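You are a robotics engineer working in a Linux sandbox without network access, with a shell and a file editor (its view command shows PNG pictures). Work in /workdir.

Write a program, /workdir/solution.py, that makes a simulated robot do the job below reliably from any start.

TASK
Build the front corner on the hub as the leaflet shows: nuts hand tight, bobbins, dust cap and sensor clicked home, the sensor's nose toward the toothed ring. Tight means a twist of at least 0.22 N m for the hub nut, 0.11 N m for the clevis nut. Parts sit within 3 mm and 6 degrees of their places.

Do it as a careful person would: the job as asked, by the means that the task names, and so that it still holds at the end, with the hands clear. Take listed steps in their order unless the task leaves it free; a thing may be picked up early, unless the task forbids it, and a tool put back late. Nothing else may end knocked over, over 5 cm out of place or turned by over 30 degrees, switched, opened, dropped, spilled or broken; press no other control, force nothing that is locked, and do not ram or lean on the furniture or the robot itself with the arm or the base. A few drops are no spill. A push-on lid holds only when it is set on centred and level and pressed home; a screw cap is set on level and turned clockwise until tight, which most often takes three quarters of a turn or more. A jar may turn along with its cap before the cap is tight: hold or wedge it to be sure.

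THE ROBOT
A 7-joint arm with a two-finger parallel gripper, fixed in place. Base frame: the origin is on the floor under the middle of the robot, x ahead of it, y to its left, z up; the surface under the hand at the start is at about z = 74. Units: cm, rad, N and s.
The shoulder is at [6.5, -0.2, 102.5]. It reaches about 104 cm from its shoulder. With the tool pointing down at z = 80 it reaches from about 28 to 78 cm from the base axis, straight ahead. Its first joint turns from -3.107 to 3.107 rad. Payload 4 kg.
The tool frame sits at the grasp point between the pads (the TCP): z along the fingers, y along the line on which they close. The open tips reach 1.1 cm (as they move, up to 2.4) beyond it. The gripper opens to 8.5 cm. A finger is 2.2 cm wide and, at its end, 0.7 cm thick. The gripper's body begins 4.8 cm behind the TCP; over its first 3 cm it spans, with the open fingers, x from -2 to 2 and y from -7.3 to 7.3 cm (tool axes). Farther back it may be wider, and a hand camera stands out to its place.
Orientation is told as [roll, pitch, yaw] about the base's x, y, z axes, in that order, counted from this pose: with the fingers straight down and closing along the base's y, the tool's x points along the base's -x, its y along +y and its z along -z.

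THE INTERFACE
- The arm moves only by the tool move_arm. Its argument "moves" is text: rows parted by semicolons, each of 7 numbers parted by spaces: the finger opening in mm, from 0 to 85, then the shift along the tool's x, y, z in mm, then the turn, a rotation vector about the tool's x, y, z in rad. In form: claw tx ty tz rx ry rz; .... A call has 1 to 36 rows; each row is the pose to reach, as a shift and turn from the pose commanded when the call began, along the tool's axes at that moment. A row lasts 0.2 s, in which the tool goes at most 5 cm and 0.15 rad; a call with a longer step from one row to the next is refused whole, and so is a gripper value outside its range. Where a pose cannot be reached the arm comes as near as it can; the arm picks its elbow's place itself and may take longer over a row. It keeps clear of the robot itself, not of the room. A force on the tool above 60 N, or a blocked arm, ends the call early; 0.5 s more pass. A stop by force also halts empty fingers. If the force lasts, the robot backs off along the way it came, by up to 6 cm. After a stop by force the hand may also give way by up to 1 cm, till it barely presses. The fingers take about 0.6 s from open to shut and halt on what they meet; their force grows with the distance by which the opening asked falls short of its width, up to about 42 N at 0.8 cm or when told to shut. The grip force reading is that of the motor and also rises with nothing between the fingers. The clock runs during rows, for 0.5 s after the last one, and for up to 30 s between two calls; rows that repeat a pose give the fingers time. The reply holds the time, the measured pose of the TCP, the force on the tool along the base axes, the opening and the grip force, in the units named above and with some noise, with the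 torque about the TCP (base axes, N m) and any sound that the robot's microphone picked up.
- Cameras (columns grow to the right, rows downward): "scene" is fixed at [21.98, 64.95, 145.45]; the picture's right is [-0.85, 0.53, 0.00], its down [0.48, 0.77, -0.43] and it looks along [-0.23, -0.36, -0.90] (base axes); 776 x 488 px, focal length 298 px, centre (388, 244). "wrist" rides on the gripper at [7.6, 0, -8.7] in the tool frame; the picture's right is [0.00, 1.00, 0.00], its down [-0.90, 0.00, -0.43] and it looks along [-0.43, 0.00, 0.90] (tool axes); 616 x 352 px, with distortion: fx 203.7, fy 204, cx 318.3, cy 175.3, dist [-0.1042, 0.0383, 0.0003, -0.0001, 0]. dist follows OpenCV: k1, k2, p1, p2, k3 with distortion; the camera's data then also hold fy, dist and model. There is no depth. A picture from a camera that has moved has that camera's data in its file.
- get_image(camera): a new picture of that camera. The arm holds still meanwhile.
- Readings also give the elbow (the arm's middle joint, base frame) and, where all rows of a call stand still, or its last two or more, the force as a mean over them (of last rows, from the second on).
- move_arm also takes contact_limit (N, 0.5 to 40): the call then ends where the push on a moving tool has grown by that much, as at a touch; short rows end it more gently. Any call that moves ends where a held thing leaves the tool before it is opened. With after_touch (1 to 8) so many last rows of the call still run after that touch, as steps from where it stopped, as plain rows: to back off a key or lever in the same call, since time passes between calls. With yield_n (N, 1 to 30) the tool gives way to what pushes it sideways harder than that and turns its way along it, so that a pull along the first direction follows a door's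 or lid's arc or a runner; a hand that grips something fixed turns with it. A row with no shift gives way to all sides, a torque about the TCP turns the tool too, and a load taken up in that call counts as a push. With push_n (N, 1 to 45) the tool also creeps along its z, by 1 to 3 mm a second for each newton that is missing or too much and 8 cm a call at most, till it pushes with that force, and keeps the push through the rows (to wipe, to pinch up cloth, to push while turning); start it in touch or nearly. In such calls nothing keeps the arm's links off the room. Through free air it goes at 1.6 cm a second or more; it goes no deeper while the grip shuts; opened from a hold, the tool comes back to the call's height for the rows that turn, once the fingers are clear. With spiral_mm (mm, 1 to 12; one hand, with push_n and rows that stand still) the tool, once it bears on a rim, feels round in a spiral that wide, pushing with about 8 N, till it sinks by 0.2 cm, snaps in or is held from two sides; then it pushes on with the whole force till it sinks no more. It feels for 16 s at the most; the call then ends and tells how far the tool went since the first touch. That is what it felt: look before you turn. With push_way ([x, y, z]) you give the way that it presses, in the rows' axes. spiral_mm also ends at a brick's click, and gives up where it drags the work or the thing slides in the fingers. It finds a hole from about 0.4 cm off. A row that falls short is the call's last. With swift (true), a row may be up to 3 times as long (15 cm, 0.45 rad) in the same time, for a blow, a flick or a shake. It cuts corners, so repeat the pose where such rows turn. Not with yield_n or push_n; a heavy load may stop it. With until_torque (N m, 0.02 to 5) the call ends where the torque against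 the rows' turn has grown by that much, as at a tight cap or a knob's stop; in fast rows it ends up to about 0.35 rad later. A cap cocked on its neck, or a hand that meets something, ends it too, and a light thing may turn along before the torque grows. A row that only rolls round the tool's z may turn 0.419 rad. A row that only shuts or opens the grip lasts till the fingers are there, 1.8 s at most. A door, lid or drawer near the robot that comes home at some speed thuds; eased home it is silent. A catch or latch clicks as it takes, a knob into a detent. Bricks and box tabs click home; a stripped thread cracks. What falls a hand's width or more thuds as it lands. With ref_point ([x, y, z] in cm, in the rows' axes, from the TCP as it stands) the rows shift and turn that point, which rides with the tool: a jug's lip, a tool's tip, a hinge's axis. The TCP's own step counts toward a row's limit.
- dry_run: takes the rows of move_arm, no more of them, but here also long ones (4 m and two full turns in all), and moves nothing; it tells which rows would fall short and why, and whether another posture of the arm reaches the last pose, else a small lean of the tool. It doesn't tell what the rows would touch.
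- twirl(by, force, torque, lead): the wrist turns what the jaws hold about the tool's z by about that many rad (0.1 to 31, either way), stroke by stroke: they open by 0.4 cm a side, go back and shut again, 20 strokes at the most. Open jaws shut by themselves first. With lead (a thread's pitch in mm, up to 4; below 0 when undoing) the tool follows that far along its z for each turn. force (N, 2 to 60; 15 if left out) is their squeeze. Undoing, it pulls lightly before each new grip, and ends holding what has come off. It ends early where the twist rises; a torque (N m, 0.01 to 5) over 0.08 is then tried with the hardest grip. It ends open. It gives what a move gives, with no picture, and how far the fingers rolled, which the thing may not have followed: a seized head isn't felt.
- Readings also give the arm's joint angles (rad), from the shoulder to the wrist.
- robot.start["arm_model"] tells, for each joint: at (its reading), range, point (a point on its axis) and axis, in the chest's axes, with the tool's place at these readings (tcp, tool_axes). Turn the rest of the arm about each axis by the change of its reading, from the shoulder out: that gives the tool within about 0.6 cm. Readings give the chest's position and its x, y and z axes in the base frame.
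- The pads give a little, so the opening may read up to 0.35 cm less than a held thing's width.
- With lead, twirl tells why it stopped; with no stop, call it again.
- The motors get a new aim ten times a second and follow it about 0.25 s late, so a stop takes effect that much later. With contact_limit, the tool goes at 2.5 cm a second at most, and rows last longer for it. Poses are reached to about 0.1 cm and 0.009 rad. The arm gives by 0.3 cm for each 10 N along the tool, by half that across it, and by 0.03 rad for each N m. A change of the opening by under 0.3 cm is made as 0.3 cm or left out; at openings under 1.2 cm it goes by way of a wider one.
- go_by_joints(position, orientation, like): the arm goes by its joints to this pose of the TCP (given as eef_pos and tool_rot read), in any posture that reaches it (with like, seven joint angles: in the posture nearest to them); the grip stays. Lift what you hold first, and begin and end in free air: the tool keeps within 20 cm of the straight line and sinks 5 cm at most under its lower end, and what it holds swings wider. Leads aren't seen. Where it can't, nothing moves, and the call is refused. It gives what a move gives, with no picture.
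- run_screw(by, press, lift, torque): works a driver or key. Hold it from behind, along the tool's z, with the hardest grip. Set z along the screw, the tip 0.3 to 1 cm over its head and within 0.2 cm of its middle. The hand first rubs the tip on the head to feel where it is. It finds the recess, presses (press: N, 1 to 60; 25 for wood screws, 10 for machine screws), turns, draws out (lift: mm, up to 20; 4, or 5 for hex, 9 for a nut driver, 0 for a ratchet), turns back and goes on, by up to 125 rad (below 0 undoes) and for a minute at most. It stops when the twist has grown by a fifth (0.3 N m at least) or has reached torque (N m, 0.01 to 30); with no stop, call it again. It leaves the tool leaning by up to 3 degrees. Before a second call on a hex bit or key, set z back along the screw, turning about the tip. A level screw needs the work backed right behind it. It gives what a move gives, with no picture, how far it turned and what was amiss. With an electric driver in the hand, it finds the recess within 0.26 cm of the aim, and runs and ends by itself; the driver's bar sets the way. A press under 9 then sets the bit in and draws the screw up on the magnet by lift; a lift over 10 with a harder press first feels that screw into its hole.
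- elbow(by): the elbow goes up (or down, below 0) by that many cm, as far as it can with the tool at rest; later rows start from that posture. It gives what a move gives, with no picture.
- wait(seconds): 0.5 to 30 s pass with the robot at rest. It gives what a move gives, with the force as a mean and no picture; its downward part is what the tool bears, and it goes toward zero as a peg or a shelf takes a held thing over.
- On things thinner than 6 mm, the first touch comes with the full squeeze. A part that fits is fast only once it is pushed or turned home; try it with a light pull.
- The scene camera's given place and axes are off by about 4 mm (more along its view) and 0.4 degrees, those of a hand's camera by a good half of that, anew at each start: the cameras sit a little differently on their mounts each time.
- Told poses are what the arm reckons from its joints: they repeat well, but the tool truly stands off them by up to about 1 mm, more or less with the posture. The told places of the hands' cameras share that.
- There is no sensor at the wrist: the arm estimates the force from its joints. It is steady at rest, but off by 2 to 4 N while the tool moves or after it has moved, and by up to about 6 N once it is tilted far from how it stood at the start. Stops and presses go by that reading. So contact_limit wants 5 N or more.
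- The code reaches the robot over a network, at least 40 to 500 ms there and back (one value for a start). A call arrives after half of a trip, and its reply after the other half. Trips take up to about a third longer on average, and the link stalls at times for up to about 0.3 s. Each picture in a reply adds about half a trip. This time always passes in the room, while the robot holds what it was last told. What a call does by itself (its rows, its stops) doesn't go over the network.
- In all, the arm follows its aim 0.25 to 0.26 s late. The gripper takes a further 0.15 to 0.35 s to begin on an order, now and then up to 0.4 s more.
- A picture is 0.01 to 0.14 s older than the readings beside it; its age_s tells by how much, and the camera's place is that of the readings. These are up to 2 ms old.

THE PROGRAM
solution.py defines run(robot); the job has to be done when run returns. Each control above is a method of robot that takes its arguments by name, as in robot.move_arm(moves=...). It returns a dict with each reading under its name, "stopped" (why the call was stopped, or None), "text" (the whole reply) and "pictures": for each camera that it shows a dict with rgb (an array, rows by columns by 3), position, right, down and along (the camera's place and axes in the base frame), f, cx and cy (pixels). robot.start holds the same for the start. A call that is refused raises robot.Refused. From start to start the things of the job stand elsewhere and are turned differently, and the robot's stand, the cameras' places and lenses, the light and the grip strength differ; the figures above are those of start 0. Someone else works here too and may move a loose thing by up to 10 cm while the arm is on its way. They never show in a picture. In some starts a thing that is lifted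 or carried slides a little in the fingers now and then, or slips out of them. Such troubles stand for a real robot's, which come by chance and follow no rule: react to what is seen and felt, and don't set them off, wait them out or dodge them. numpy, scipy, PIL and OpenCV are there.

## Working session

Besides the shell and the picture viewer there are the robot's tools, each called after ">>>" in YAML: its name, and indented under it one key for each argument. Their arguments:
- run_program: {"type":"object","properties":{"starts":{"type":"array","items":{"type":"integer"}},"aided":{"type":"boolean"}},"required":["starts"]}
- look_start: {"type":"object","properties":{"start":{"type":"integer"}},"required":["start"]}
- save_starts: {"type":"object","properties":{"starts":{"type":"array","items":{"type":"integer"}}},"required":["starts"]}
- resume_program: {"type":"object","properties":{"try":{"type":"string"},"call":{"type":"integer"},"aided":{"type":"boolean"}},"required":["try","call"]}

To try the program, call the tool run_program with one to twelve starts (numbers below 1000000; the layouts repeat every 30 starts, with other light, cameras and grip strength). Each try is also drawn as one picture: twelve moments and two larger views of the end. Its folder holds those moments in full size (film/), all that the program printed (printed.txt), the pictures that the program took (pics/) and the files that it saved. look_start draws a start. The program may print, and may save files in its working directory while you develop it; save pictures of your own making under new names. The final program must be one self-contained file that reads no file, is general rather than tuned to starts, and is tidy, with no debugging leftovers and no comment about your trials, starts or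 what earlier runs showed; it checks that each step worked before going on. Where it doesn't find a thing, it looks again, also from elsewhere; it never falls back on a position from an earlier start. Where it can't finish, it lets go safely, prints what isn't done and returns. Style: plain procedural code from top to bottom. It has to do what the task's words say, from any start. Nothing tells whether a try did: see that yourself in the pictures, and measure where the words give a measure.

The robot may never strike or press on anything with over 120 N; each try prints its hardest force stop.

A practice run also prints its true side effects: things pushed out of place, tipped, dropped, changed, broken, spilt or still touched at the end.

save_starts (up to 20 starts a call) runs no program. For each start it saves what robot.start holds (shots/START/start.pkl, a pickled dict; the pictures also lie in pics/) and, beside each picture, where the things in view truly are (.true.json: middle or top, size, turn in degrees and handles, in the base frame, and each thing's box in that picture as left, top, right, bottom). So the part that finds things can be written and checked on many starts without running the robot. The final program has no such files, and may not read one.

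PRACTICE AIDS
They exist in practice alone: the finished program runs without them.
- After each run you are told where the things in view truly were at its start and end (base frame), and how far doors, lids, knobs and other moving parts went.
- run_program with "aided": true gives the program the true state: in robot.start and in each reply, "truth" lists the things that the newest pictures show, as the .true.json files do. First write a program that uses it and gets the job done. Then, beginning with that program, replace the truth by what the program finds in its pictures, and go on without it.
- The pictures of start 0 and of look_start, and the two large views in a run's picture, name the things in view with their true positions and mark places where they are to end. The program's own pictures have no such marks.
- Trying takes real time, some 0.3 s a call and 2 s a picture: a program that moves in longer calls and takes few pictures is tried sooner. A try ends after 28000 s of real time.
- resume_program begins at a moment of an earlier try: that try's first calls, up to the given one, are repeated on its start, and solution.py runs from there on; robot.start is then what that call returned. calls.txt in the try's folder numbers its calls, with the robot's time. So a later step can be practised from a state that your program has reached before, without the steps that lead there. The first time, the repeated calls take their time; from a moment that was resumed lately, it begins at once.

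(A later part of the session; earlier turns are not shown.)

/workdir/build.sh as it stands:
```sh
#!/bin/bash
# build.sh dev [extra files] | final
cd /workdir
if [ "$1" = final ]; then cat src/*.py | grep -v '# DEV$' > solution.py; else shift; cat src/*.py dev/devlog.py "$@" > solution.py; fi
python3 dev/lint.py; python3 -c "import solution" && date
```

```bash
cd /workdir && for s in 146 148 130; do echo "#### $s"; sed -n '/^== 10 /,/^== 11 /p' runs/053_start$s/log.txt | sed 's/  */ /g; s/ q=[^ ]*//; s/ w=[^ ]*//' | cut -c1-150 | tail -n +9; done
```

```text
#### 146
 #215 t=430 lower<take p=267.1,102.6,28.2 F=-0.4,0.1,-0.4 M=0.04,-0.15,0.20 o=85.2 g=0 
 miss [-0.02 -0.01 -0.46 -2.55 5.19 4.39]
 #216 t=432 set_claw<close_on p=267.1,102.8,28.4 F=0.2,0.4,-0.3 M=-0.05,-0.05,0.21 o=72.0 g=32 
 #217 t=439 drive<travel p=-0.2,1.2,181.5 F=0.6,0.8,-4.9 M=-0.17,0.08,0.07 o=72.0 g=32 
 #218 picture 46 line_up<put_on
 held upright 0.85 [0.11 0.07 0.19 2.8 2.54 4.03] [ 0.18 0.07 29.19]
 closely 0.85 [0.1 0.09 0.17 1.86 2.38 3.97]
 base 0.95 [-0.32 0.17 -0.04 1.11]
 off [ 0.04 0.08 14.18 2.01 0.49 -9.89]
 #219 t=443 drive<move p=0.5,0.2,167.5 F=0.1,0.6,-4.4 M=-0.26,-0.09,0.14 o=72.0 g=32 
 miss [ 0.56 -0.44 0.4 0.6 -0.91 -0.86]
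 #220 t=445 drive<move p=-0.8,-0.8,167.0 F=-0.9,-1.2,-5.1 M=0.12,-0.19,0.05 o=72.0 g=32 
 miss [-1.04 -0.23 -0.1 0.6 -0.91 -0.86]
 #221 t=447 drive<move p=-0.1,0.4,167.5 F=-1.2,0.2,-6.3 M=-0.14,-0.23,0.16 o=72.0 g=32 
 miss [ 0.26 0.17 0.4 0.6 -0.91 -0.86]
 #222 picture 47 line_up<put_on
 held upright 0.86 [0.16 0.09 0.17 1.73 1.97 3.7 ] [ 0.23 0.09 29.16]
 closely 0.85 [0.09 0.1 0.2 1.69 1.59 3.63]
 base 0.86 [-0.18 0.37 -0.1 4.68]
 off [-0.22 -0.13 42.52 0.18 -1.59 -4.1 ]
 #223 t=452 drive<move p=0.3,0.1,125.1 F=-0.2,-0.4,-5.1 M=0.07,0.03,0.24 o=72.0 g=32 
 miss [ 0.58 0.06 0.33 -2.62 -1.59 4.97]
 #224 t=454 drive<move p=-0.6,-0.3,124.8 F=-0.1,0.4,-5.0 M=-0.25,-0.04,0.03 o=72.0 g=32 
 miss [-0.32 0.36 0.03 -2.61 -1.58 4.97]
 #225 t=456 lower<slide_on p=0.3,-0.3,101.8 F=-0.4,0.2,-3.9 M=-0.18,-0.08,-0.06 o=72.0 g=32 stopped in row 4: touch
 left 10.7
 #226 t=457 lower<slide_on p=0.3,-0.1,101.4 F=-1.0,-0.4,-1.7 M=-0.13,-0.18,-0.03 o=72.0 g=32 stopped in row 2: touch
 left 10.3
 #227 t=461 drive<move p=0.4,0.3,179.1 F=0.7,1.6,-5.3 M=-0.32,0.37,-0.11 o=72.0 g=32 
 #228 picture 48 line_up<put_on
 held upright 0.93 [ -1.32 0.19 0.04 -1.81 -85.61 6.17] [-1.25 0.19 29.04]
 closely 0.45 [ -1.27 0.26 0.11 2.12 -34.29 5.51]
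 base 0.9 [-0.56 0.17 -0.1 5.97]
 off [ 0.61 -0.3 21.38 -57.11 -61.98 -1. ]
 #229 t=463 drive<move p=1.3,0.5,166.9 F=-1.3,-0.1,-4.2 M=-0.13,-0.23,0.07 o=72.0 g=32 
 miss [ 0.71 -0.15 -0.13 0.14 0.88 -0.78]
 #230 t=464 drive<move p=0.7,0.2,167.2 F=-0.3,-0.4,-5.2 M=-0.06,-0.13,0.11 o=72.0 g=32 
 miss [ 0.01 0.05 0.17 0.15 0.88 -0.78]
 #231 picture 49 line_up<put_on
 held upright 0.92 [-0. 0.01 0. 0.74 -0.6 -0.28] [-1.26 0.2 29.04]
 closely 0.92 [-0. 0.02 0. 0.54 -0.59 -0.29]
 base 0.8 [ 0.55 0.01 -0.01 2.72]
 off [-0.38 1.25 0.14 -0.63 0.82 2.8 ]
 #232 t=467 drive<move p=1.7,-0.2,166.8 F=-0.4,-0.1,-6.6 M=-0.08,-0.11,0.03 o=72.0 g=32 
 miss [ 0.12 0.25 -0.26 -0.63 0.82 2.8 ]
 #233 picture 50 line_up<put_on
 held upright 0.92 [-0.01 0.04 -0. 0.22 -0.73 -0.49] [-1.27 0.23 29.04]
 closely 0.92 [-0.01 0.04 -0. 0.17 -0.71 -0.5 ]
 base 0.87 [ 0.6 0.07 -0.01 2.74]
 off [ 0.08 0.26 41.76 -0.44 0.47 2.96]
 #234 t=470 drive<move p=1.4,-0.6,124.9 F=0.8,1.3,-5.1 M=-0.19,0.19,0.14 o=72.0 g=32 
 miss [-1.2 -0.41 -1.02 5.95 5.49 -6.05]
 #235 t=472 drive<move p=1.9,0.0,125.8 F=-0.8,0.7,-4.7 M=-0.22,-0.18,0.21 o=72.0 g=32 
 miss [ 0.41 0.26 1.07 -2.5 -1.64 3.02]
 #236 t=474 lower<slide_on p=-0.9,-0.4,99.5 F=-3.7,0.2,-4.8 M=-0.12,-0.01,-0.11 o=72.0 g=32 stopped in row 4: touch
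 left 8.5
 #237 t=483 slide_on<put_on p=-1.6,-1.6,97.2 F=-0.8,2.2,-4.3 M=-0.11,-0.06,-0.09 o=72.0 g=32 the tool went since the first touch: [-0.19, -0.1, 0.01] 
 left 6.2
 #238 t=484 slide_on<put_on p=-1.8,-1.6,97.4 F=-0.3,1.3,-5.6 M=-0.15,-0.15,-0.10 o=72.0 g=32 
 #239 t=485 lower<slide_on p=-2.4,-1.1,97.1 F=-1.0,1.1,-3.9 M=-0.15,-0.13,-0.08 o=72.0 g=32 stopped in row 1: touch
 left 6.1
 #240 t=487 lower<slide_on p=-2.4,-1.1,97.1 F=-1.6,0.7,-3.3 M=-0.12,-0.09,-0.05 o=72.0 g=32 stopped in row 1: touch
 left 6.1
 #241 t=490 drive<move p=-2.3,-1.1,178.2 F=0.5,0.9,-6.0 M=-0.22,-0.05,-0.06 o=72.0 g=32 
 #242 picture 51 line_up<put_on
 held upright 0.94 [ -3.43 0.1 0.88 -3.07 -210.23 3.35] [-4.68 0.29 29.92]
 closely 0.24 [-0.38 -0.13 0.45 -3.82 -8.72 5.57]
 base 0.91 [-0.14 -0.17 -0.19 -0.44]
 off [ -6.57 0.95 33.82 -142.1 -168.42 -30.85]
 #243 t=493 drive<move p=3.9,-1.0,168.0 F=-0.6,1.0,-4.7 M=-0.21,-0.13,0.19 o=72.0 g=32 
 miss [-0.29 -0.02 0.1 3.09 -1.06 3.96]
 #244 picture 52 line_up<put_on
 held upright 0.95 [-0.01 0.03 -0.17 -1.35 -3.59 -0.07] [-4.69 0.32 29.75]
 closely 0.96 [-0.01 0.02 -0.15 -0.92 -3.29 0.03]
 base 0.93 [ 0.15 -0.08 -0.19 -0.76]
 off [-0.55 0.12 0.6 1.41 -4.03 4. ]
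 #245 t=495 drive<move p=4.0,-0.5,167.8 F=-0.5,0.8,-6.3 M=-0.11,-0.09,-0.03 o=72.0 g=32 
 miss [-0.91 -0.3 0.19 -2.62 2.77 -4.65]
 #246 t=496 drive<move p=4.1,0.6,167.6 F=-0.5,0.2,-6.3 M=0.08,0.03,0.04 o=72.0 g=31 
 miss [-0.11 0.4 -0.01 -2.62 2.77 -4.65]
 #247 picture 53 line_up<put_on
 held upright 0.94 [-0.01 0.04 -0.15 -1.28 -3.53 -0.11] [-4.69 0.33 29.77]
 closely 0.95 [-0.01 0.03 -0.13 -0.86 -3.24 -0.02]
 base 0.94 [ 0.14 0.18 -0.19 0.03]
 off [-0.33 0.16 41.97 -2.61 2.83 -5.39]
 #248 t=500 drive<move p=4.7,0.2,125.8 F=1.0,0.8,-5.4 M=-0.24,0.06,0.08 o=72.0 g=32 
 miss [ 0.36 0.07 -0.27 4.3 1.68 0.91]
 #249 t=502 lower<slide_on p=4.5,-0.1,97.0 F=-0.2,-0.1,-3.9 M=-0.23,0.04,0.15 o=72.0 g=32 stopped in row 4: touch
 left 5.4
 #250 t=520 slide_on<put_on p=3.9,0.0,96.0 F=-0.9,3.7,-0.0 M=-0.11,-0.05,0.30 o=72.0 g=32 the tool went since the first touch: [-0.05, 0.05, -0.06]
 left 4.4
 #251 t=521 slide_on<put_on p=4.0,-0.0,96.0 F=-0.9,3.6,-0.1 M=-0.08,-0.07,0.32 o=72.0 g=32 
 #252 t=522 lower<slide_on p=4.0,-0.0,96.0 F=-1.0,3.0,-3.9 M=-0.03,-0.07,0.12 o=72.0 g=32 stopped in row 1: touch
 left 4.4
 #253 t=524 lower<slide_on p=4.1,-0.1,96.0 F=-0.8,2.9,-4.0 M=-0.01,-0.02,0.11 o=72.0 g=32 stopped in row 1: touch
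 left 4.4
 #254 t=526 drive<move p=4.7,-2.3,159.7 F=0.4,0.1,1.1 M=-0.01,0.08,-0.00 o=0.0 g=26 stopped in row 10: the held thing left the tool; the commanded pos
SETBACK the upright slipped out of the fingers
 #255 picture 54 persist
 #256 t=528 set_claw<regroup p=4.4,-2.1,160.0 F=0.6,1.3,0.4 M=-0.00,0.17,-0.02 o=7.9 g=0 
 #257 t=531 drive<move p=13.2,-2.2,189.0 F=-0.6,0.8,-0.9 M=-0.37,-0.03,-0.03 o=7.9 g=0 
 #258 t=535 drive<travel p=-194.5,-30.7,253.1 F=0.6,0.5,0.3 M=-0.34,0.16,0.08 o=85.2 g=0 
 #259 picture 55 look_around<search
 #260 t=538 drive<travel p=8.6,-104.7,251.8 F=-1.1,-0.1,-0.9 M=-0.20,0.01,-0.10 o=85.2 g=0 
 #261 picture 56 look_around<search
 #262 t=541 drive<travel p=197.6,-0.1,251.9 F=0.1,-0.7,-0.7 M=-0.13,-0.04,0.03 o=85.2 g=0 
 #263 picture 57 look_around<search
RES upright 0.91 [ 0.58 -0.29 -0.87] lean 0.002 yaw 0.003 colour 1.0
 #264 t=546 drive<travel p=0.4,-0.8,140.7 F=-0.5,0.9,-1.5 M=-0.04,-0.01,0.12 o=85.2 g=0 
 #265 t=548 drive<move p=0.2,-0.1,165.0 F=0.0,-1.4,-0.2 M=0.16,0.00,0.04 o=85.2 g=0 
 #266 picture 58 inspect<fit_part
RES upright 0.98 [ 0. -0.07 -0.84] lean 0.001 yaw 0.0 colour 1.0
== 11 bearing: resume at call 266 real 738
#### 148
 #267 t=572 lower<take p=371.0,74.7,31.2 F=0.1,-0.4,1.9 M=0.05,0.06,0.04 o=85.2 g=0 
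 miss [-0.35 0.13 -0.28 0.67 -1.89 2.22]
 #268 t=574 set_claw<close_on p=371.0,74.6,31.7 F=-0.6,-2.3,2.4 M=0.23,-0.06,-0.04 o=71.2 g=32 
 #269 t=576 drive<travel p=367.1,74.1,95.6 F=0.4,-0.8,-0.4 M=0.22,0.05,0.06 o=40.0 g=3 stopped in row 6: the held thing left the tool; the commanded p
SETBACK the upright slipped out of the fingers
 #270 picture 64 persist
 #271 t=578 set_claw<regroup p=367.2,74.1,95.7 F=0.1,-0.8,0.1 M=0.31,-0.06,0.06 o=48.4 g=0 
 #272 t=580 drive<move p=372.1,64.4,123.9 F=0.6,-0.2,-1.2 M=0.13,-0.10,0.02 o=48.4 g=0 
 #273 t=584 drive<travel p=221.5,131.6,130.5 F=0.6,-0.4,1.2 M=0.01,-0.16,-0.07 o=85.2 g=0 
 #274 picture 65 look_around<lookouts
 #275 t=587 drive<travel p=319.2,-3.9,131.5 F=0.2,0.6,1.6 M=-0.11,-0.08,0.01 o=85.2 g=0 
 #276 picture 66 look_around<lookouts
 #277 t=590 drive<travel p=486.9,-16.1,132.2 F=-0.0,-0.3,1.3 M=-0.07,-0.06,0.14 o=85.2 g=0 
 #278 picture 67 look_around<lookouts
 #279 t=596 drive<travel p=186.6,147.4,219.4 F=1.1,-2.1,-1.3 M=0.37,-0.08,0.05 o=85.2 g=0 
 #280 picture 68 look_around<search
 #281 t=599 drive<travel p=312.6,-27.5,219.9 F=-0.1,-1.1,-0.2 M=0.13,-0.02,0.05 o=85.2 g=0 
 #282 picture 69 look_around<search
 #283 t=603 drive<travel p=526.2,-46.9,220.4 F=0.6,0.7,0.2 M=0.05,-0.30,-0.06 o=85.2 g=0 
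 #284 picture 70 look_around<search
 spill 0.0
 edges 0.97
NOTE examine upright 1.02 at [364. 63. 29.] [0. 0. 1.] over -0.6
 plan upright 7.7 lean 0.21
 #285 t=612 drive<travel p=365.7,61.3,65.2 F=0.4,-1.5,1.2 M=0.15,-0.15,-0.07 o=85.2 g=0 
 #286 t=614 lower<feel_down_to p=365.9,62.1,60.8 F=0.6,-1.4,1.5 M=0.16,0.01,0.12 o=85.2 g=0 
 #287 t=616 lower<take p=366.0,61.7,30.1 F=-0.5,-0.2,2.8 M=-0.11,-0.14,0.01 o=85.2 g=0 
 miss [ 1.32 -0.43 -1.07 -1.51 1.81 -3.71]
 #288 t=617 set_claw<close_on p=366.2,61.9,31.3 F=-2.2,-1.3,2.5 M=0.13,-0.21,0.02 o=71.2 g=32 
 #289 t=624 drive<travel p=-2.2,2.3,183.1 F=2.0,0.3,-4.0 M=0.13,0.03,0.02 o=71.2 g=32 
 #290 picture 71 line_up<put_on
 held upright 0.89 [ 0.17 0.5 0.16 -9.47 3.82 -6.57] [-4.1 0.5 31.27]
 closely 0.91 [ 0.07 0.39 0.21 -5.18 1.83 -5.99]
 base 0.99 [-0.01 -0.19 -0.22 -0.59]
 off [ 0.81 1.22 13.63 -4.51 6.38 4.24]
 #291 t=626 drive<move p=-1.5,1.1,169.4 F=1.5,0.9,-3.5 M=0.01,0.07,0.18 o=71.2 g=32 
 miss [-0.11 -0.68 -0.04 -0.11 1.46 -4.53]
 #292 t=628 drive<move p=-1.1,1.1,169.8 F=1.6,0.4,-4.1 M=0.09,0.04,-0.15 o=71.2 g=32 
 miss [ 0.95 -0.26 0.42 0.14 0.52 4.67]
 #293 t=629 drive<move p=-2.4,1.5,169.3 F=1.6,0.2,-3.5 M=0.06,0.06,0.08 o=71.2 g=32 
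 miss [-0.47 0.23 -0.08 0.13 0.52 -4.33]
 #294 picture 72 line_up<put_on
 held upright 0.89 [ 0.19 0.49 0.17 -9.54 4.77 -6.5 ] [-4.08 0.49 31.28]
 closely 0.9 [ 0.09 0.37 0.22 -5.21 2.71 -5.92]
 base 0.99 [-0.05 -0.01 -0.14 -0.92]
 off [-0.53 0.1 -0.08 -0.73 0.3 -4.07]
 #295 t=631 drive<move p=-1.9,1.7,169.5 F=1.1,0.1,-3.3 M=0.09,-0.21,0.14 o=71.2 g=32 
 miss [ 0.44 0.29 0.42 -2.16 -2.1 1.34]
 #296 t=633 drive<move p=-2.6,1.6,169.2 F=0.9,0.6,-2.8 M=-0.01,0.01,0.03 o=71.2 g=32 
 miss [-0.06 0.69 0.12 -2.16 -2.1 1.34]
 #297 t=634 drive<move p=-2.2,0.8,169.1 F=1.1,0.8,-4.4 M=0.10,0.10,0.02 o=71.2 g=32 
 miss [-0.36 -0.21 0.02 -2.16 -2.1 1.34]
 #298 picture 73 line_up<put_on
 held upright 0.88 [ 0.23 0.5 0.16 -10. 6.02 -6.59] [-4.04 0.5 31.28]
 closely 0.9 [ 0.12 0.38 0.21 -5.44 3.87 -6.03]
 base 0.98 [-0.11 -0.26 -0.13 -0.63]
 off [-0.15 -0.11 42.12 -3.35 -2.16 1.11]
 #299 t=638 drive<move p=-1.4,0.5,127.3 F=1.0,0.3,-1.8 M=-0.03,-0.16,0.24 o=71.2 g=32 
 miss [ 0.24 -0.83 0.32 -3.36 -2.18 1.06]
 #300 t=640 drive<move p=-1.9,1.2,126.7 F=1.8,1.2,-2.0 M=0.01,0.16,-0.10 o=71.2 g=32 
 miss [ 0.14 -0.03 -1.13 1.21 4.07 0.03]
 #301 t=642 lower<slide_on p=-2.6,1.1,108.5 F=0.1,0.8,-2.4 M=-0.05,-0.15,0.09 o=71.2 g=32 stopped in row 3: touch
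 left 15.1
 #302 t=644 lower<slide_on p=-6.0,2.3,98.8 F=-0.1,0.3,0.1 M=0.01,-0.00,0.06 o=71.2 g=32 stopped in row 2: touch
 left 5.4
 #303 t=647 drive<move p=-9.8,3.2,181.4 F=0.9,0.6,-4.0 M=0.06,-0.06,-0.03 o=71.2 g=31 
 #304 picture 74 line_up<put_on
 held upright 0.84 [ 4.38 -0.04 1.12 20.88 228.3 -36.28] [ 0.11 -0.04 32.24]
 closely 0.14 [ 0.02 0.3 0.14 -0.12 -2.23 -39.59]
 base 0.99 [-0.19 -0.16 -0.1 -0.53]
 off [ -3.36 8.87 33.61 -208.78 -77.5 13.53]
 #305 t=652 drive<move p=0.0,-0.1,169.6 F=1.5,0.6,-2.0 M=-0.04,0.00,0.18 o=71.2 g=31 
 miss [-0.54 0.06 -0.23 0.12 -4.33 -2.27]
 #306 t=654 drive<move p=0.7,-0.1,170.0 F=0.6,0.8,-2.4 M=0.08,-0.35,0.06 o=71.2 g=31 
 miss [-0.09 -0.26 -0.73 4.66 2.85 -1.16]
 #307 picture 75 line_up<put_on
 held upright 0.84 [-0.03 -0.19 0.05 3.32 -5.72 -2.17] [ 0.08 -0.23 32.28]
 closely 0.84 [ 0.01 -0.16 0.02 2.31 -4.95 -2.02]
 base 0.94 [-0.04 -0.13 0.08 -0.7 ]
 off [ 0.09 -0.06 -1.26 10.04 1.65 0.89]
 #308 picture 76 line_up<put_on
 held upright 0.84 [-0.02 -0.19 0.05 3.14 -5.48 -2.21] [ 0.09 -0.23 32.28]
 closely 0.84 [ 0.01 -0.16 0.03 2.18 -4.76 -2.05]
 base 0.95 [-0.05 -0.16 0.08 -0.31]
 off [ 0.09 -0.07 40.75 9.83 1.74 0.53]
 #309 t=661 drive<move p=0.3,0.3,128.6 F=0.2,-0.1,-2.0 M=-0.05,-0.43,0.25 o=71.2 g=31 
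 miss [ 0.13 0.31 0.35 4.3 -5.67 -0.6 ]
 #310 t=663 lower<slide_on p=-0.1,0.2,109.8 F=-0.6,-0.4,-2.5 M=0.07,-0.23,-0.04 o=70.3 g=30 stopped in row 3: touch
 left 15.4
 #311 t=667 slide_on<put_on p=-2.9,1.5,104.5 F=0.8,1.5,-1.4 M=-0.06,-0.06,0.09 o=70.3 g=30 the tool went since the first touch: [-0.14, 0.22, -0.52] |
 left 10.1
 #312 t=668 slide_on<put_on p=-2.7,1.6,104.8 F=0.9,0.4,-2.6 M=-0.10,0.01,0.06 o=70.3 g=30 
 #313 t=669 lower<slide_on p=-3.6,1.9,103.7 F=-1.1,1.4,-4.1 M=0.06,-0.06,-0.13 o=70.3 g=30 stopped in row 2: touch
 left 9.3
 #314 t=671 lower<slide_on p=-3.7,2.3,99.2 F=-1.4,-0.3,0.1 M=0.08,0.10,-0.14 o=70.3 g=29 stopped in row 2: touch
 left 4.8
 #315 t=674 drive<move p=-2.8,1.9,182.0 F=1.7,-0.3,-5.5 M=-0.02,-0.01,-0.10 o=70.3 g=30 
 #316 picture 77 line_up<put_on
 held upright 0.88 [ 5.15 0.19 -0.84 -15.57 239.57 -27.15] [ 5.26 0.16 31.4 ]
 closely 0.21 [ 0.07 -0.16 -0.27 1.33 0.24 -28.1 ]
 base 0.97 [-0.13 -0.08 0.12 -0.07]
 off [ -1.76 3.35 33.16 -230.04 -43.58 -10.44]
 #317 t=678 drive<move p=2.2,-1.0,170.5 F=1.6,-0.1,-3.5 M=0.08,0.01,0.04 o=70.3 g=30 
 miss [ 0.18 0.54 0.85 0.52 -2.62 0.6 ]
 #318 t=680 drive<move p=2.3,-1.7,169.5 F=1.1,0.1,-4.1 M=-0.08,-0.04,0.19 o=70.3 g=29 
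 miss [-0.07 0.1 -0.15 0.52 -2.62 2.6 ]
 #319 picture 78 line_up<put_on
 held upright 0.86 [-0.05 -0.04 0.02 0.18 0.04 0.24] [ 5.21 0.12 31.42]
 closely 0.86 [-0.05 -0.04 0.02 0.14 0.07 0.25]
 base 0.93 [-0.03 -0.08 -0.12 -0.19]
 off [-0.12 0.22 0.1 0.47 -2.71 2.44]
 #320 picture 79 line_up<put_on
 held upright 0.87 [-0.05 -0.05 0.02 0.15 -0.06 0.15] [ 5.21 0.11 31.42]
 closely 0.87 [-0.05 -0.04 0.02 0.12 -0.03 0.17]
 base 0.94 [-0.02 -0.04 -0.11 -0.56]
 off [-0.12 0.23 42.07 0.56 -2.68 2.89]
 #321 t=688 drive<move p=2.4,-1.7,127.2 F=1.3,0.6,-4.5 M=-0.09,-0.08,0.17 o=70.3 g=30 
 miss [-0.03 0.22 -0.22 0.56 -2.7 2.84]
 #322 t=691 lower<slide_on p=2.4,-1.1,93.3 F=1.1,-1.0,-1.3 M=-0.00,-0.11,0.10 o=70.3 g=29 stopped in row 4: touch
 left -0.3
 #323 t=692 set_claw<let_go p=2.7,-2.1,93.6 F=0.9,-0.2,1.1 M=0.17,-0.20,0.22 o=79.2 g=0 
 #324 t=695 drive<move p=2.8,-1.2,121.6 F=0.6,-1.0,-0.1 M=0.16,-0.04,-0.07 o=79.2 g=0 
 #325 t=696 drive<move p=3.4,-1.2,165.0 F=1.1,-1.6,1.0 M=0.32,-0.13,0.04 o=79.2 g=0 
 #326 picture 80 inspect<fit_part
RES upright 0.98 [-0.01 0.26 -0.7 ] lean 0.005 yaw -0.001 colour 1.0
== 11 bearing: resume at call 326 real 883
#### 130
 #246 t=514 lower<take p=275.9,117.8,31.9 F=0.0,0.8,1.1 M=-0.06,-0.10,-0.25 o=84.8 g=0 
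 miss [-0.57 0.25 -0. -0.03 -4.09 2.04]
 #247 t=516 set_claw<close_on p=276.7,117.8,32.8 F=-2.1,0.1,3.4 M=-0.30,-0.16,-0.26 o=71.2 g=32 
 #248 t=524 drive<travel p=450.0,29.6,78.8 F=0.4,0.6,-5.6 M=-0.06,-0.03,-0.16 o=71.2 g=32 
 #249 picture 55 lay_down<bring
 held upright 0.94 [ -0.23 -0.05 -0.25 -0.69 -17.38 8.45] [-10.8 -0.05 31.67]
 closely 0.95 [ -0.2 -0.11 -0.13 1.7 -13.58 9.32]
NOTE lay tilt 0.46 wrist 0.01 [452. 34. -0.] 1.0
 #250 t=527 drive<move p=449.9,29.8,49.6 F=-0.3,0.1,-5.3 M=0.11,-0.06,-0.17 o=71.2 g=32 
 #251 t=529 lower<lay_down p=449.5,29.6,32.7 F=0.5,-1.2,-3.5 M=0.18,-0.01,-0.07 o=71.2 g=32 
 #252 t=531 set_claw<let_go p=449.6,29.7,32.0 F=1.1,-2.0,1.5 M=0.30,0.06,-0.10 o=80.1 g=0 
 #253 t=533 drive<move p=449.3,29.4,60.2 F=0.3,-0.7,-0.6 M=0.19,-0.25,-0.15 o=80.1 g=0 
 plan upright 5.1 lean 0.24
 #254 t=536 drive<travel p=450.3,32.1,86.8 F=-0.8,1.1,0.5 M=-0.11,-0.28,-0.21 o=85.2 g=0 
 #255 picture 56 look_closely<take
 close upright [(0.69, array([ 0.15, 0.35, -0.57, 0. , 0. , -0. ])), (0.11, array([153.54, -44.93, -0.33, 0. , -0. , 3.14]))]
 plan upright 5.0 lean 0.24
 #256 t=539 drive<move p=450.1,31.8,65.5 F=-0.3,-0.1,0.7 M=0.06,-0.16,-0.15 o=84.8 g=0 
 #257 t=541 drive<move p=449.7,32.7,53.0 F=0.2,-1.8,0.2 M=0.30,-0.10,-0.03 o=84.8 g=0 
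 #258 t=542 lower<take p=450.6,32.5,30.2 F=-1.3,1.8,0.3 M=-0.15,-0.30,-0.20 o=84.8 g=0 
 miss [ 0.39 -0.11 -0.63 1.88 -2.58 -4.69]
 #259 t=545 set_claw<close_on p=450.6,32.4,30.7 F=-0.4,1.4,0.2 M=-0.13,-0.16,-0.22 o=71.2 g=32 
 #260 t=552 drive<travel p=3.0,0.6,184.9 F=0.8,0.8,-4.3 M=-0.13,-0.11,-0.20 o=71.2 g=32 
 #261 picture 57 line_up<put_on
 held upright 0.96 [ 0.15 -0.01 -0.36 1.34 -7.34 -4.9 ] [-5.18 -0.01 30.54]
 closely 0.95 [ 0.15 0.02 -0.32 0.57 -6.86 -5.17]
 base 0.97 [-0.11 0.11 -0.18 1.05]
 off [ 1.01 -0.1 16.43 -0.26 -2.91 7.13]
 #262 t=554 drive<move p=2.0,-0.1,168.6 F=-0.7,-0.6,-4.6 M=-0.01,-0.23,-0.17 o=71.2 g=32 
 miss [-0.87 -0.59 0.26 -1.62 -3.29 -1.62]
 #263 t=556 drive<move p=2.6,1.6,169.3 F=1.2,0.6,-4.8 M=0.03,0.03,-0.19 o=71.2 g=32 
 miss [ 0.63 0.27 0.23 1.91 2.76 -1.62]
 #264 t=557 drive<move p=2.0,0.4,168.4 F=-1.1,0.8,-4.0 M=-0.13,-0.35,-0.11 o=71.2 g=32 
 miss [-0.55 -0.12 -0.62 0.24 3.74 -1.13]
 #265 picture 58 line_up<put_on
 held upright 0.96 [ 0.16 -0.03 -0.36 1.78 -7.95 -4.94] [-5.18 -0.03 30.54]
 closely 0.95 [ 0.16 0. -0.32 0.87 -7.46 -5.22]
 base 0.97 [ 0.01 0.18 -0.16 1.75]
 off [-0.75 -0.13 -0.58 -0.31 3.36 -1.7 ]
 #266 t=560 drive<move p=2.7,1.1,168.9 F=0.1,0.1,-4.6 M=0.03,-0.23,-0.09 o=71.2 g=32 
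 miss [ 0.25 -0.13 -0.08 -0.31 3.36 -1.7 ]
 #267 picture 59 line_up<put_on
 held upright 0.97 [ 0.16 -0.04 -0.37 2.25 -7.91 -4.83] [-5.17 -0.04 30.54]
 closely 0.97 [ 0.16 -0. -0.32 1.1 -7.56 -5.19]
 base 0.97 [ 0.04 0.14 -0.18 2.54]
 off [ 0.19 -0.14 41.97 -0.56 3.4 -2.48]
 #268 t=564 drive<move p=2.3,0.3,126.6 F=-0.8,-0.1,-5.4 M=0.01,-0.30,-0.06 o=71.2 g=32 
 miss [-0.01 0.22 -0.12 -1.55 1.67 6.53]
 #269 t=566 lower<slide_on p=0.6,-0.6,106.5 F=-2.3,-2.1,-4.5 M=0.09,-0.19,-0.28 o=71.2 g=31 stopped in row 3: touch
 left 13.8
 #270 t=567 lower<slide_on p=-1.1,-0.8,98.7 F=0.4,-1.0,-3.2 M=-0.06,0.02,-0.14 o=70.7 g=30 stopped in row 2: touch
 left 6.0
 #271 t=571 drive<move p=-4.9,-1.3,181.0 F=0.8,0.1,-3.8 M=0.05,-0.06,-0.08 o=70.7 g=30 
 #272 picture 60 line_up<put_on
 held upright 0.97 [ -3.97 0.19 -1.6 5.69 -225.51 -43.44] [-9.31 0.19 29.3 ]
 closely 0.39 [ -0.26 0.14 -0.33 -3.07 -9.47 -37.8 ]
 base 0.96 [-0.11 -0. -0.12 0.83]
 off [ -3.92 7.83 35.59 -117.06 -185.3 45.91]
 #273 t=574 drive<move p=4.8,1.3,167.7 F=0.0,0.4,-4.3 M=-0.08,-0.18,-0.02 o=70.7 g=30 
 miss [-0.09 -0.48 -0.21 -3.98 0.06 -4.64]
 #274 picture 61 line_up<put_on
 held upright 0.97 [-0.02 0.03 -0.08 -0.32 -1.16 -0.41] [-9.33 0.22 29.22]
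 closely 0.97 [-0.02 0.02 -0.07 -0.2 -0.98 -0.36]
 base 0.94 [-0.11 -0.19 0.03 0.5 ]
 off [ 0.13 -0.31 -0.21 -4.22 -0.94 -4.06]
 #275 picture 62 line_up<put_on
 held upright 0.97 [-0.02 0.02 -0.09 -0.12 -1.17 -0.3 ] [-9.33 0.21 29.21]
 closely 0.97 [-0.02 0.02 -0.08 -0.05 -0.98 -0.28]
 base 0.94 [-0.13 -0.21 0.03 0.43]
 off [ 0.16 -0.31 41.8 -4.37 -0.85 -4. ]
 #276 t=579 drive<move p=4.2,1.1,126.0 F=1.3,-0.3,-4.7 M=-0.06,0.06,-0.22 o=70.7 g=30 
 miss [-0.43 0.03 -0.41 -1.64 3.35 -3.99]
 #277 t=582 lower<slide_on p=4.4,1.1,92.6 F=0.5,1.8,-1.7 M=-0.16,-0.08,-0.03 o=70.7 g=31 stopped in row 4: touch
 left 0.3
 #278 t=583 set_claw<let_go p=4.3,0.9,92.7 F=-0.6,1.8,-1.2 M=-0.29,-0.09,0.05 o=79.6 g=0 
 #279 t=586 drive<move p=4.5,1.0,120.9 F=-0.5,-0.5,-0.5 M=0.04,-0.08,-0.13 o=79.6 g=0 
 #280 t=587 drive<move p=4.3,1.3,165.4 F=1.0,2.3,-1.7 M=-0.24,0.17,0.11 o=79.6 g=0 
 #281 picture 63 inspect<fit_part
RES upright 0.99 [-0.51 0.43 -0.28] lean 0.005 yaw 0.003 colour 1.0
== 11 bearing: resume at call 281 real 721
```

```bash
cd /workdir; cat src/40_motion.py src/50_hub.py | grep -v '# DEV$'; cat dev/lint.py
```

```text
# ---------------------------------------------------------------- moving the arm

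SHOULDER = np.array([60.0, 0.0, 1025.0])
WRIST_BEHIND_TCP = 310.0
ARM_SPAN = 727.0
CARRY = 62.0  # no loose part stands as high
GIVE = 0.55  # mm for each newton
CAMERA_ON_TOOL = pose((75.8, 0, -86.5), (0, -0.4453, 0)) @ flat(yaw=PI / 2)


def hand_at(place, yaw, tilt=0.0):
    """A tool pose with the fingers down, the camera toward yaw, and the fingers tilted that way."""
    return flat(*place, yaw) @ pose(turn=(PI, 0, 0)) @ pose(turn=(0, tilt, 0))


def bearing_of(place):
    return np.arctan2(place[1] - SHOULDER[1], place[0] - SHOULDER[0])


def wrist_turn(T):
    return wrap(yaw_of(T) - bearing_of(T[:3, 3]))


def stretch(T):
    return norm(apply(T, (0, 0, -WRIST_BEHIND_TCP)) - SHOULDER)


def reachable(T):
    return 270 < stretch(T) < ARM_SPAN and abs(wrist_turn(T)) < 2.6


def within_reach(T):
    """The pose, leant toward the robot about the TCP as far as the arm's span demands."""
    while stretch(T) > ARM_SPAN + 2 and lean_of(T) < 1.2:
        T = nudged(T, np.r_[0, 0, 0, 0.004 * heading(bearing_of(T[:3, 3]) - PI / 2)])
    return T


def joint_effects(arm, reply):
    """The twist of the tool for a turn of each joint."""
    link, effects = pose(np.multiply(reply['chest position'], 10)), []
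    for axis, point, at, angle in zip(arm['axis'], np.multiply(arm['point'], 10), arm['at'], reply['joint angles']):
        turned = link[:3, :3] @ axis
        effects.append(np.r_[np.cross(turned, np.multiply(reply['eef_pos'], 10) - apply(link, point)), turned])
        link = link @ pose(point, np.multiply(axis, angle - at)) @ pose(-point)
    return np.transpose(effects)


def note(job, reply):
    """Takes the readings of a reply."""
    turn = Rotation.from_euler('xyz', reply['tool_rot']).as_rotvec()
    job['reckoned'] = pose(np.multiply(reply['eef_pos'], 10), turn) @ pose(turn=(0, PI, 0))
    job['effects'] = joint_effects(job['arm'], reply)
    job['tool'] = job['aim'] = nudged(job['reckoned'], job['effects'] @ job['joint errors'])
    job['opening'], job['reply'] = reply['width'] * 10, reply
    job['clicked'] = job['clicked'] or 'snap' in reply['text']
    if job['held'] is not None:
        job['last seen'] = job['tool'] @ job['held']
    return reply


def send(job, poses, **options):
    """One call of move_arm through these poses. job['aim'] follows the commanded pose."""
    begin = job['aim']
    rows = [np.r_[job['claw'], twist_between(pose(), inv(begin) @ T)] for T in poses]
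    moves = '; '.join(' '.join(f'{value:.5f}' for value in row) for row in rows)
    reply = note(job, job['robot'].move_arm(moves=moves, **options))
    line = poses[-1][:3, 3] - begin[:3, 3]
    if 'left the tool' in reply['text'] and job['held'] is not None:
        job['held'] = None
        raise Setback(f"the {job['taken']['kind']} slipped out of the fingers")
    if reply['stopped'] and "row's line" in reply['stopped'] and norm(line) > 0.1:
        job['aim'] = shifted(begin, line * (line @ (job['tool'] - begin)[:3, 3]) / (line @ line))
    elif 'push_n' in options:
        job['aim'] = shifted(job['tool'], -GIVE * max(reply['wrist_force'][2], 0) * UP)
    elif not reply['stopped']:
        job['aim'] = poses[-1]
    return reply


def way(begin, end):
    """Closely spaced poses along a straight line; the wrist turns the way that keeps it off its stop."""
    yaws = [bearing_of(T[:3, 3]) + wrist_turn(T) for T in (begin, end)]
    leans = [twist_between(pose(), inv(hand_at(T[:3, 3], yaw_of(T))) @ T)[3:] for T in (begin, end)]
    turn = abs(yaws[1] - yaws[0]) + norm(leans[1] - leans[0])
    count = int(max(norm(end[:3, 3] - begin[:3, 3]) / 12, turn / 0.1)) + 2
    return [hand_at(begin[:3, 3] * (1 - s) + end[:3, 3] * s, yaws[0] * (1 - s) + yaws[1] * s)
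            @ pose(turn=leans[0] * (1 - s) + leans[1] * s) for s in np.linspace(0, 1, count)]


def rows_along(path, step):
    """Poses at most a step apart along a path, with a gentle start and end."""
    gaps = [twist_between(A, B) for A, B in zip(path, path[1:])]
    progress = np.cumsum([0] + [max(norm(gap[:3]) / step, norm(gap[3:]) / 0.135, 1e-6) for gap in gaps])
    count = int(progress[-1] + 0.999)
    paces = np.r_[0.3, 0.7, np.ones(count - 2), 0.7, 0.3] if count > 2 else np.ones(count)
    places = np.interp(np.cumsum(paces) * progress[-1] / max(count, 1), progress, np.arange(len(path))) - 1e-6
    return [nudged(path[int(at)], at % 1 * gaps[int(at)]) for at in places]


def drive(job, rows, goal):
    """Runs these rows through free air. The next move makes up for most of what this one misses by."""
    rows, halted = [within_reach(T) for T in rows + [goal] * 2], False
    while rows:
        count = 1
        while count < min(36, len(rows)) and norm(twist_between(job['aim'], rows[count])[3:]) < 2.9:
            count += 1
        stop = send(job, rows[:count])['stopped']
        if stop and (halted or 'blocked' not in stop or 'outside' in stop or norm(job['reply']['wrist_force']) > 15):
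            raise Setback('the arm was stopped on its way')
        if stop:  # it has touched nothing, so it may go on
            gaps = [norm(twist_between(job['aim'], T) * (1, 1, 1, 330, 330, 330)) for T in rows[:count]]
            count, halted = np.argmin(gaps), True
        rows = rows[count:]
    scatter = np.array([0.15, 0.15, 0.15, 0.002, 0.002, 0.002])
    job['aim'] = nudged(job['tool'], np.clip(0.4 * twist_between(job['tool'], job['aim']), -scatter, scatter))


def move(job, *stations, step=45.0):
    """Straight from one pose to the next."""
    legs = zip((job['aim'],) + stations, stations)
    drive(job, [T for begin, end in legs for T in rows_along(way(begin, end), step)], stations[-1])


def take_posture(job, T):
    """To this pose with the elbow up and the wrist in the middle of its range."""
    angles = Rotation.from_matrix((T @ pose(turn=(0, PI, 0)))[:3, :3]).as_euler('xyz')
    try:
        note(job, job['robot'].go_by_joints(position=(T[:3, 3] / 10).tolist(), orientation=angles.tolist(),
                                            like=[float(bearing_of(T[:3, 3])), 0.3, 0, 1.5, 0, 1.3, 0]))
    except job['robot'].Refused:
        move(job, T)


def hand_points(opening):
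    """Points on the fingers, their links, the palm, the wrist and the camera, in the tool's frame."""
    half, tip = opening / 2, tip_reach(opening)
    bars = [(11, half, tip), (11, half + 8, tip), (11, half + 10, tip - 12), (11, half + 13, tip - 24),
            (14, half + 16, tip - 38), (14, half + 31, tip - 48), (14, half / 2 + 49, tip / 2 - 60), (14, 67, -72),
            (20, 0, -52), (20, 18, -52), (38, 0, -80), (30, 30, -80)]
    girths = [(46, -130), (46, -175), (46, -220), (65, -265), (85, -310), (65, -355)]
    bars += [radius * heading(angle) + z * UP for radius, z in girths for angle in (0, 0.55, 1.1)]
    points = [(front * x, side * y, z) for x, y, z in bars for front in (-1, 0, 1) for side in (-1, 1)]
    return np.array(points + [(x, y, -74) for x in (55, 78, 100) for y in range(-44, 45, 22)])


def loose_bodies(job):
    return [(MODELS[part['kind']], part['pose']) for part in job['loose']]


def obstacles(job):
    return job['fixtures'] + job['rests'] + loose_bodies(job)


def rise_over(things, points):
    """By how much these points must be raised to pass well over the bodies."""
    rise = 0.0
    for model, T in things:
        if norm(points[:, :2] - T[:2, 3]).min() < 1.5 * model['reach'] + 15:
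            x, y, z = apply(inv(T), points).T
            for shape, _, top, _ in model['layers']:
                rise = np.max((top + 14 - z)[shape(x, y) < 14], initial=rise)
    return rise


def waiting_pose(job):
    return hand_at(apply(job['hub'], (0, -90, 300)), yaw_of(job['hub']) + PI / 2)


def travel(job, goal):
    """Up, across as low as the things on the bench allow, and down; the hand turns well in front of the leaflet."""
    joints = job['reply']['joint angles']
    if joints[5] < 0 or (abs(joints[2]) > 1 and job['held'] is None):  # the wrist has flipped or the elbow swung out
        move(job, shifted(job['aim'], (job['bench'] + 300 - job['aim'][2, 3]) * UP))
        take_posture(job, waiting_pose(job))
    points = np.vstack([hand_points(opening) for opening in np.linspace(job['opening'], job['claw'] or job['opening'], 3)])
    things, step = obstacles(job), 42
    if job['held'] is not None:
        points = np.vstack([points, apply(job['held'], MODELS[job['taken']['kind']]['hull'])])
        step = 16 if job['taken']['kind'] == 'brake disc' else step
    ends = [shifted(T, max(job['bench'] + CARRY - apply(T, points)[:, 2].min(), 0) * UP) for T in (job['aim'], goal)]
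    if norm(twist_between(*ends)[3:]) > 0.7:
        outward = job['hub'][:3, 1]
        ends[1:1] = [hand_at(T[:3, 3] + min(75 - (T - job['hub'])[:3, 3] @ outward, 0) * outward, yaw_of(T),
                             min(np.arcsin(T[2, 0]), 0.4)) for T in ends]
    path = [T for begin, end in zip(ends, ends[1:]) for T in way(begin, end)]
    rises, index = np.array([rise_over(things, apply(T, points)) for T in path]), np.arange(len(path))
    path = [shifted(T, np.max(rises - 14 * np.maximum(abs(index - k) - 1, 0)) * UP) for k, T in enumerate(path)]
    drive(job, rows_along([job['aim'], path[0]], step / 2) + rows_along(path, step)
          + rows_along([path[-1], goal], step / 2), goal)


def settle(job, goal, point):
    """Brings a point of the tool closely over its goal, each time from above, since the arm sticks on tiny steps."""
    for _ in range(3):
        sag = (job['tool'] - job['aim'])[:3, :3] @ point[:3, 3]
        move(job, shifted(goal, 5 * UP - sag), shifted(goal, -sag), step=6)
        if norm(((goal - job['tool']) @ point)[:2, 3]) < 0.5:
            return True
    return False


def set_claw(job, opening):
    job['claw'] = np.clip(opening, 0, 85)
    send(job, [job['aim']] * 2)


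def lower(job, depth, limit=6, along=-UP):
    """Straight on by so much, or to a touch."""
    count = int(depth / 10) + 1
    send(job, [shifted(job['aim'], depth * (row + 1) / count * along) for row in range(count)], contact_limit=limit)


def feel_down_to(job, goal):
    """Comes down on a pose from where the hand is clear of everything, and stops at a touch."""
    rise = rise_over(obstacles(job), apply(goal, hand_points(job['claw']))) + 5
    travel(job, shifted(goal, rise * UP))
    lower(job, rise, 8)


def as_view(job, picture):
    told = pose(np.multiply(picture['position'], 10))
    told[:3, :3] = Rotation.from_matrix(np.c_[picture['right'], picture['down'], picture['along']]).as_matrix()
    return dict(told=told, camera=told, image=picture['rgb'].astype(np.float32), opening=job['opening'],
                effects=job['effects'], focal=np.array([picture['f'], picture.get('fy', picture['f'])]),
                centre=np.array([picture['cx'], picture['cy']]) - 0.5, dist=picture.get('dist', np.zeros(5)),
                clear=np.ones(picture['rgb'].shape[:2], np.uint8))


def mounted(job, view):
    """Gives a view of the wrist camera the place that the calibration finds for it."""
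    told = shifted(view['told'], -np.median(job['camera shifts'], axis=0))
    view['tool'] = nudged(told @ inv(CAMERA_ON_TOOL), view['effects'] @ job['joint errors'])
    view['camera'] = view['tool'] @ CAMERA_ON_TOOL @ job['mount']
    view['clear'] = clear_of_hand(view, view['opening'])
    return view


def look(job):
    view = as_view(job, job['robot'].get_image(camera='wrist')['pictures']['wrist'])
    job['camera shifts'].append((view['told'] - job['reckoned'] @ CAMERA_ON_TOOL)[:3, 3])
    return mounted(job, view)


# ---------------------------------------------------------------- finding the hub, calibrating the camera

def ground_grid(centre, half, cell):
    x, y = np.meshgrid(*[np.arange(-half, half + cell / 2, cell)] * 2)
    return np.stack([x, y, 0 * x], axis=-1) + centre


def from_above(view, grid):
    """The picture laid onto a level grid of points, and where it covers that grid."""
    pixels = project(view, grid)
    return sample(view['image'], pixels), sample(view['clear'], pixels, cv2.INTER_NEAREST) > 0


def spot_hub(view, bench):
    """The rough pose of the hub, from its blue plate and the golden carrier off that plate's middle."""
    grid = ground_grid(SHOULDER * (1, 1, 0) + (bench + 8) * UP, 900, 2)
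    image, seen = from_above(view, grid)
    red, green, blue = np.moveaxis(image, 2, 0)
    mask = cv2.morphologyEx(((blue > 1.3 * red + 5) & (green > red) & seen).astype(np.uint8), cv2.MORPH_OPEN,
                            np.ones((3, 3), np.uint8))
    mask = cv2.morphologyEx(mask, cv2.MORPH_CLOSE, np.ones((5, 5), np.uint8))
    for loop in sorted(cv2.findContours(mask, cv2.RETR_EXTERNAL, cv2.CHAIN_APPROX_SIMPLE)[0],
                       key=cv2.contourArea, reverse=True):
        middle, (length, width), angle = cv2.minAreaRect(loop)
        if length < width:
            length, width, angle = width, length, angle + 90
        if 95 < length < 135 and 70 < width < 100:
            plate = flat(*(grid[0, 0, :2] + 2 * np.array(middle)), bench, np.radians(angle))
            ends = [plate @ flat(yaw=turn) @ flat(-14) for turn in (0, PI)]
            rim = [50 * heading(a) + 45 * UP for a in np.arange(0, 2 * PI, 0.1)]
            return max(ends, key=lambda T: np.mean(from_above(view, apply(T, rim)[None])[0] @ (1, 0, -1) > 0))
    return None


def overhead(place, yaw, height, tilt=0.0):
    """The tool pose that has the camera this high straight over a place."""
    T = hand_at(place, yaw, tilt)
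    return shifted(T, place + height * UP - (T @ CAMERA_ON_TOOL)[:3, 3])


def find_hub(job):
    """Brings the camera over the hub. Returns the hub's rough pose and that view."""
    bench = 740.0
    hints = [spot_hub(as_view(job, picture), bench) for picture in job['robot'].start['pictures'].values()]
    places = [T[:3, 3] for T in hints if T is not None]
    places += [SHOULDER * (1, 1, 0) + 520 * heading(a) + bench * UP for a in (0.8, 0, -0.8, -1.6, 1.6)]
    for place in places:
        out = bearing_of(place)
        take_posture(job, overhead(place - 40 * heading(out), out, 400, 0.35))
        view = look(job)
        hub = spot_hub(view, bench)
        if hub is not None:
            hub, agreement = fit(HUB, hub, [view], (10, 10, 10, 0, 0, 0.1), search=6)
            if agreement > 0.6:
                return hub, view
    raise Setback('the hub was not found')


def circle_hub(job):
    """Finds the hub and looks at it from several sides."""
    job['hub'], view = find_hub(job)
    views = [view]
    place, out = job['hub'][:3, 3], bearing_of(job['hub'][:3, 3])
    for turn, aside, height, tilt in ((-1.7, 15, 265, 0), (1.7, 15, 265, 0), (0, -70, 290, 0.55), (0, 25, 265, 0)):
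        move(job, overhead(place + aside * heading(out + turn), out + turn, height, tilt))
        views.append(look(job))
    return views


def calibrate(job, views):
    """From views of the hub: its pose, how the camera sits on its mount and what the joints misread."""
    hub = job['hub']
    stiffness = 1 / np.array([20, 20, 20, 1e-5, 1e-5, 0.1, 3, 3, 8, 0.006, 0.006, 0.006] + [0.002] * 7) ** 2
    arm_slack = np.diag(np.array([0.12, 0.12, 0.12, 0.0004, 0.0004, 0.0003]) ** 2)
    for search in (10, 10, 6, 6, 4, 4, 2.5, 2.5, 1.5, 1.5, 1.5):
        H, agreement = np.diag(stiffness), []
        g = -stiffness * np.r_[np.zeros(6), twist_between(pose(), job['mount']), job['joint errors']]
        for view in views:
            camera = mounted(job, view)['camera']
            chosen = showing(HUB, hub, view)
            if len(chosen) < 200:
                continue
            A, b, agree = edge_equations(HUB, hub, view, chosen, search, camera[:3, 3])
            shares = np.c_[lever(hub, camera), -np.kron(np.eye(2), camera[:3, :3]),
                           -lever(view['tool'], camera) @ view['effects']]
            eased = shares.T @ np.linalg.inv(np.eye(6) + A.T @ A @ arm_slack) @ A.T
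            H, g = H + eased @ A @ shares, g + eased @ b
            agreement.append(agree.mean())
        change = np.linalg.solve(H, g)
        hub, job['mount'] = nudged(hub, change[:6]), job['mount'] @ pose(change[6:9], change[9:12])
        job['joint errors'] = job['joint errors'] + change[12:]
    if np.mean(agreement) < 0.7:
        raise Setback('the hub could not be measured')
    job['hub'], job['bench'] = hub, hub[2, 3]
    for view in views:
        mounted(job, view)
    note(job, job['reply'])


import symtable, builtins, re
src = open('solution.py').read(); top = symtable.symtable(src, 's', 'exec')
known = {s.get_name() for s in top.get_symbols() if s.is_assigned() or s.is_imported()}; used = {s.get_name() for s in top.get_symbols() if s.is_referenced()}
def walk(t):
    for s in t.get_symbols():
        if s.is_global() and s.is_referenced():
            used.add(s.get_name())
            if s.get_name() not in known and not hasattr(builtins, s.get_name()) and s.get_name() != 'BLOB': print('UNDEFINED', s.get_name(), 'in', t.get_name())
    for c in t.get_children(): walk(c)
walk(top)
if 'def dbg' not in src:
    print('unused:', known - used - {'run'}, 'long:', [i + 1 for i, l in enumerate(src.split('\n')) if len(l) > 120])
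```

```bash
cd /workdir && bash build.sh final && wc solution.py && awk 'length>120 {print FILENAME": "FNR": "length}' solution.py; grep -n "dbg\|DEV\|'fits'\|open(\|pickle\|truth" solution.py; python3 -m pyflakes solution.py 2>&1 | head; python3 -m pycodestyle --max-line-length=120 solution.py 2>&1 | head
```

```text
unused: set() long: [597, 1048, 1238, 1278, 1361, 1399, 1740]
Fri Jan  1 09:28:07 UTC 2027
 1740 11853 85728 solution.py
solution.py: 597: 123
solution.py: 1048: 122
solution.py: 1238: 122
solution.py: 1278: 125
solution.py: 1361: 123
solution.py: 1399: 125
solution.py: 1740: 121
python3.13: No module named pyflakes
python3.13: No module named pycodestyle
```

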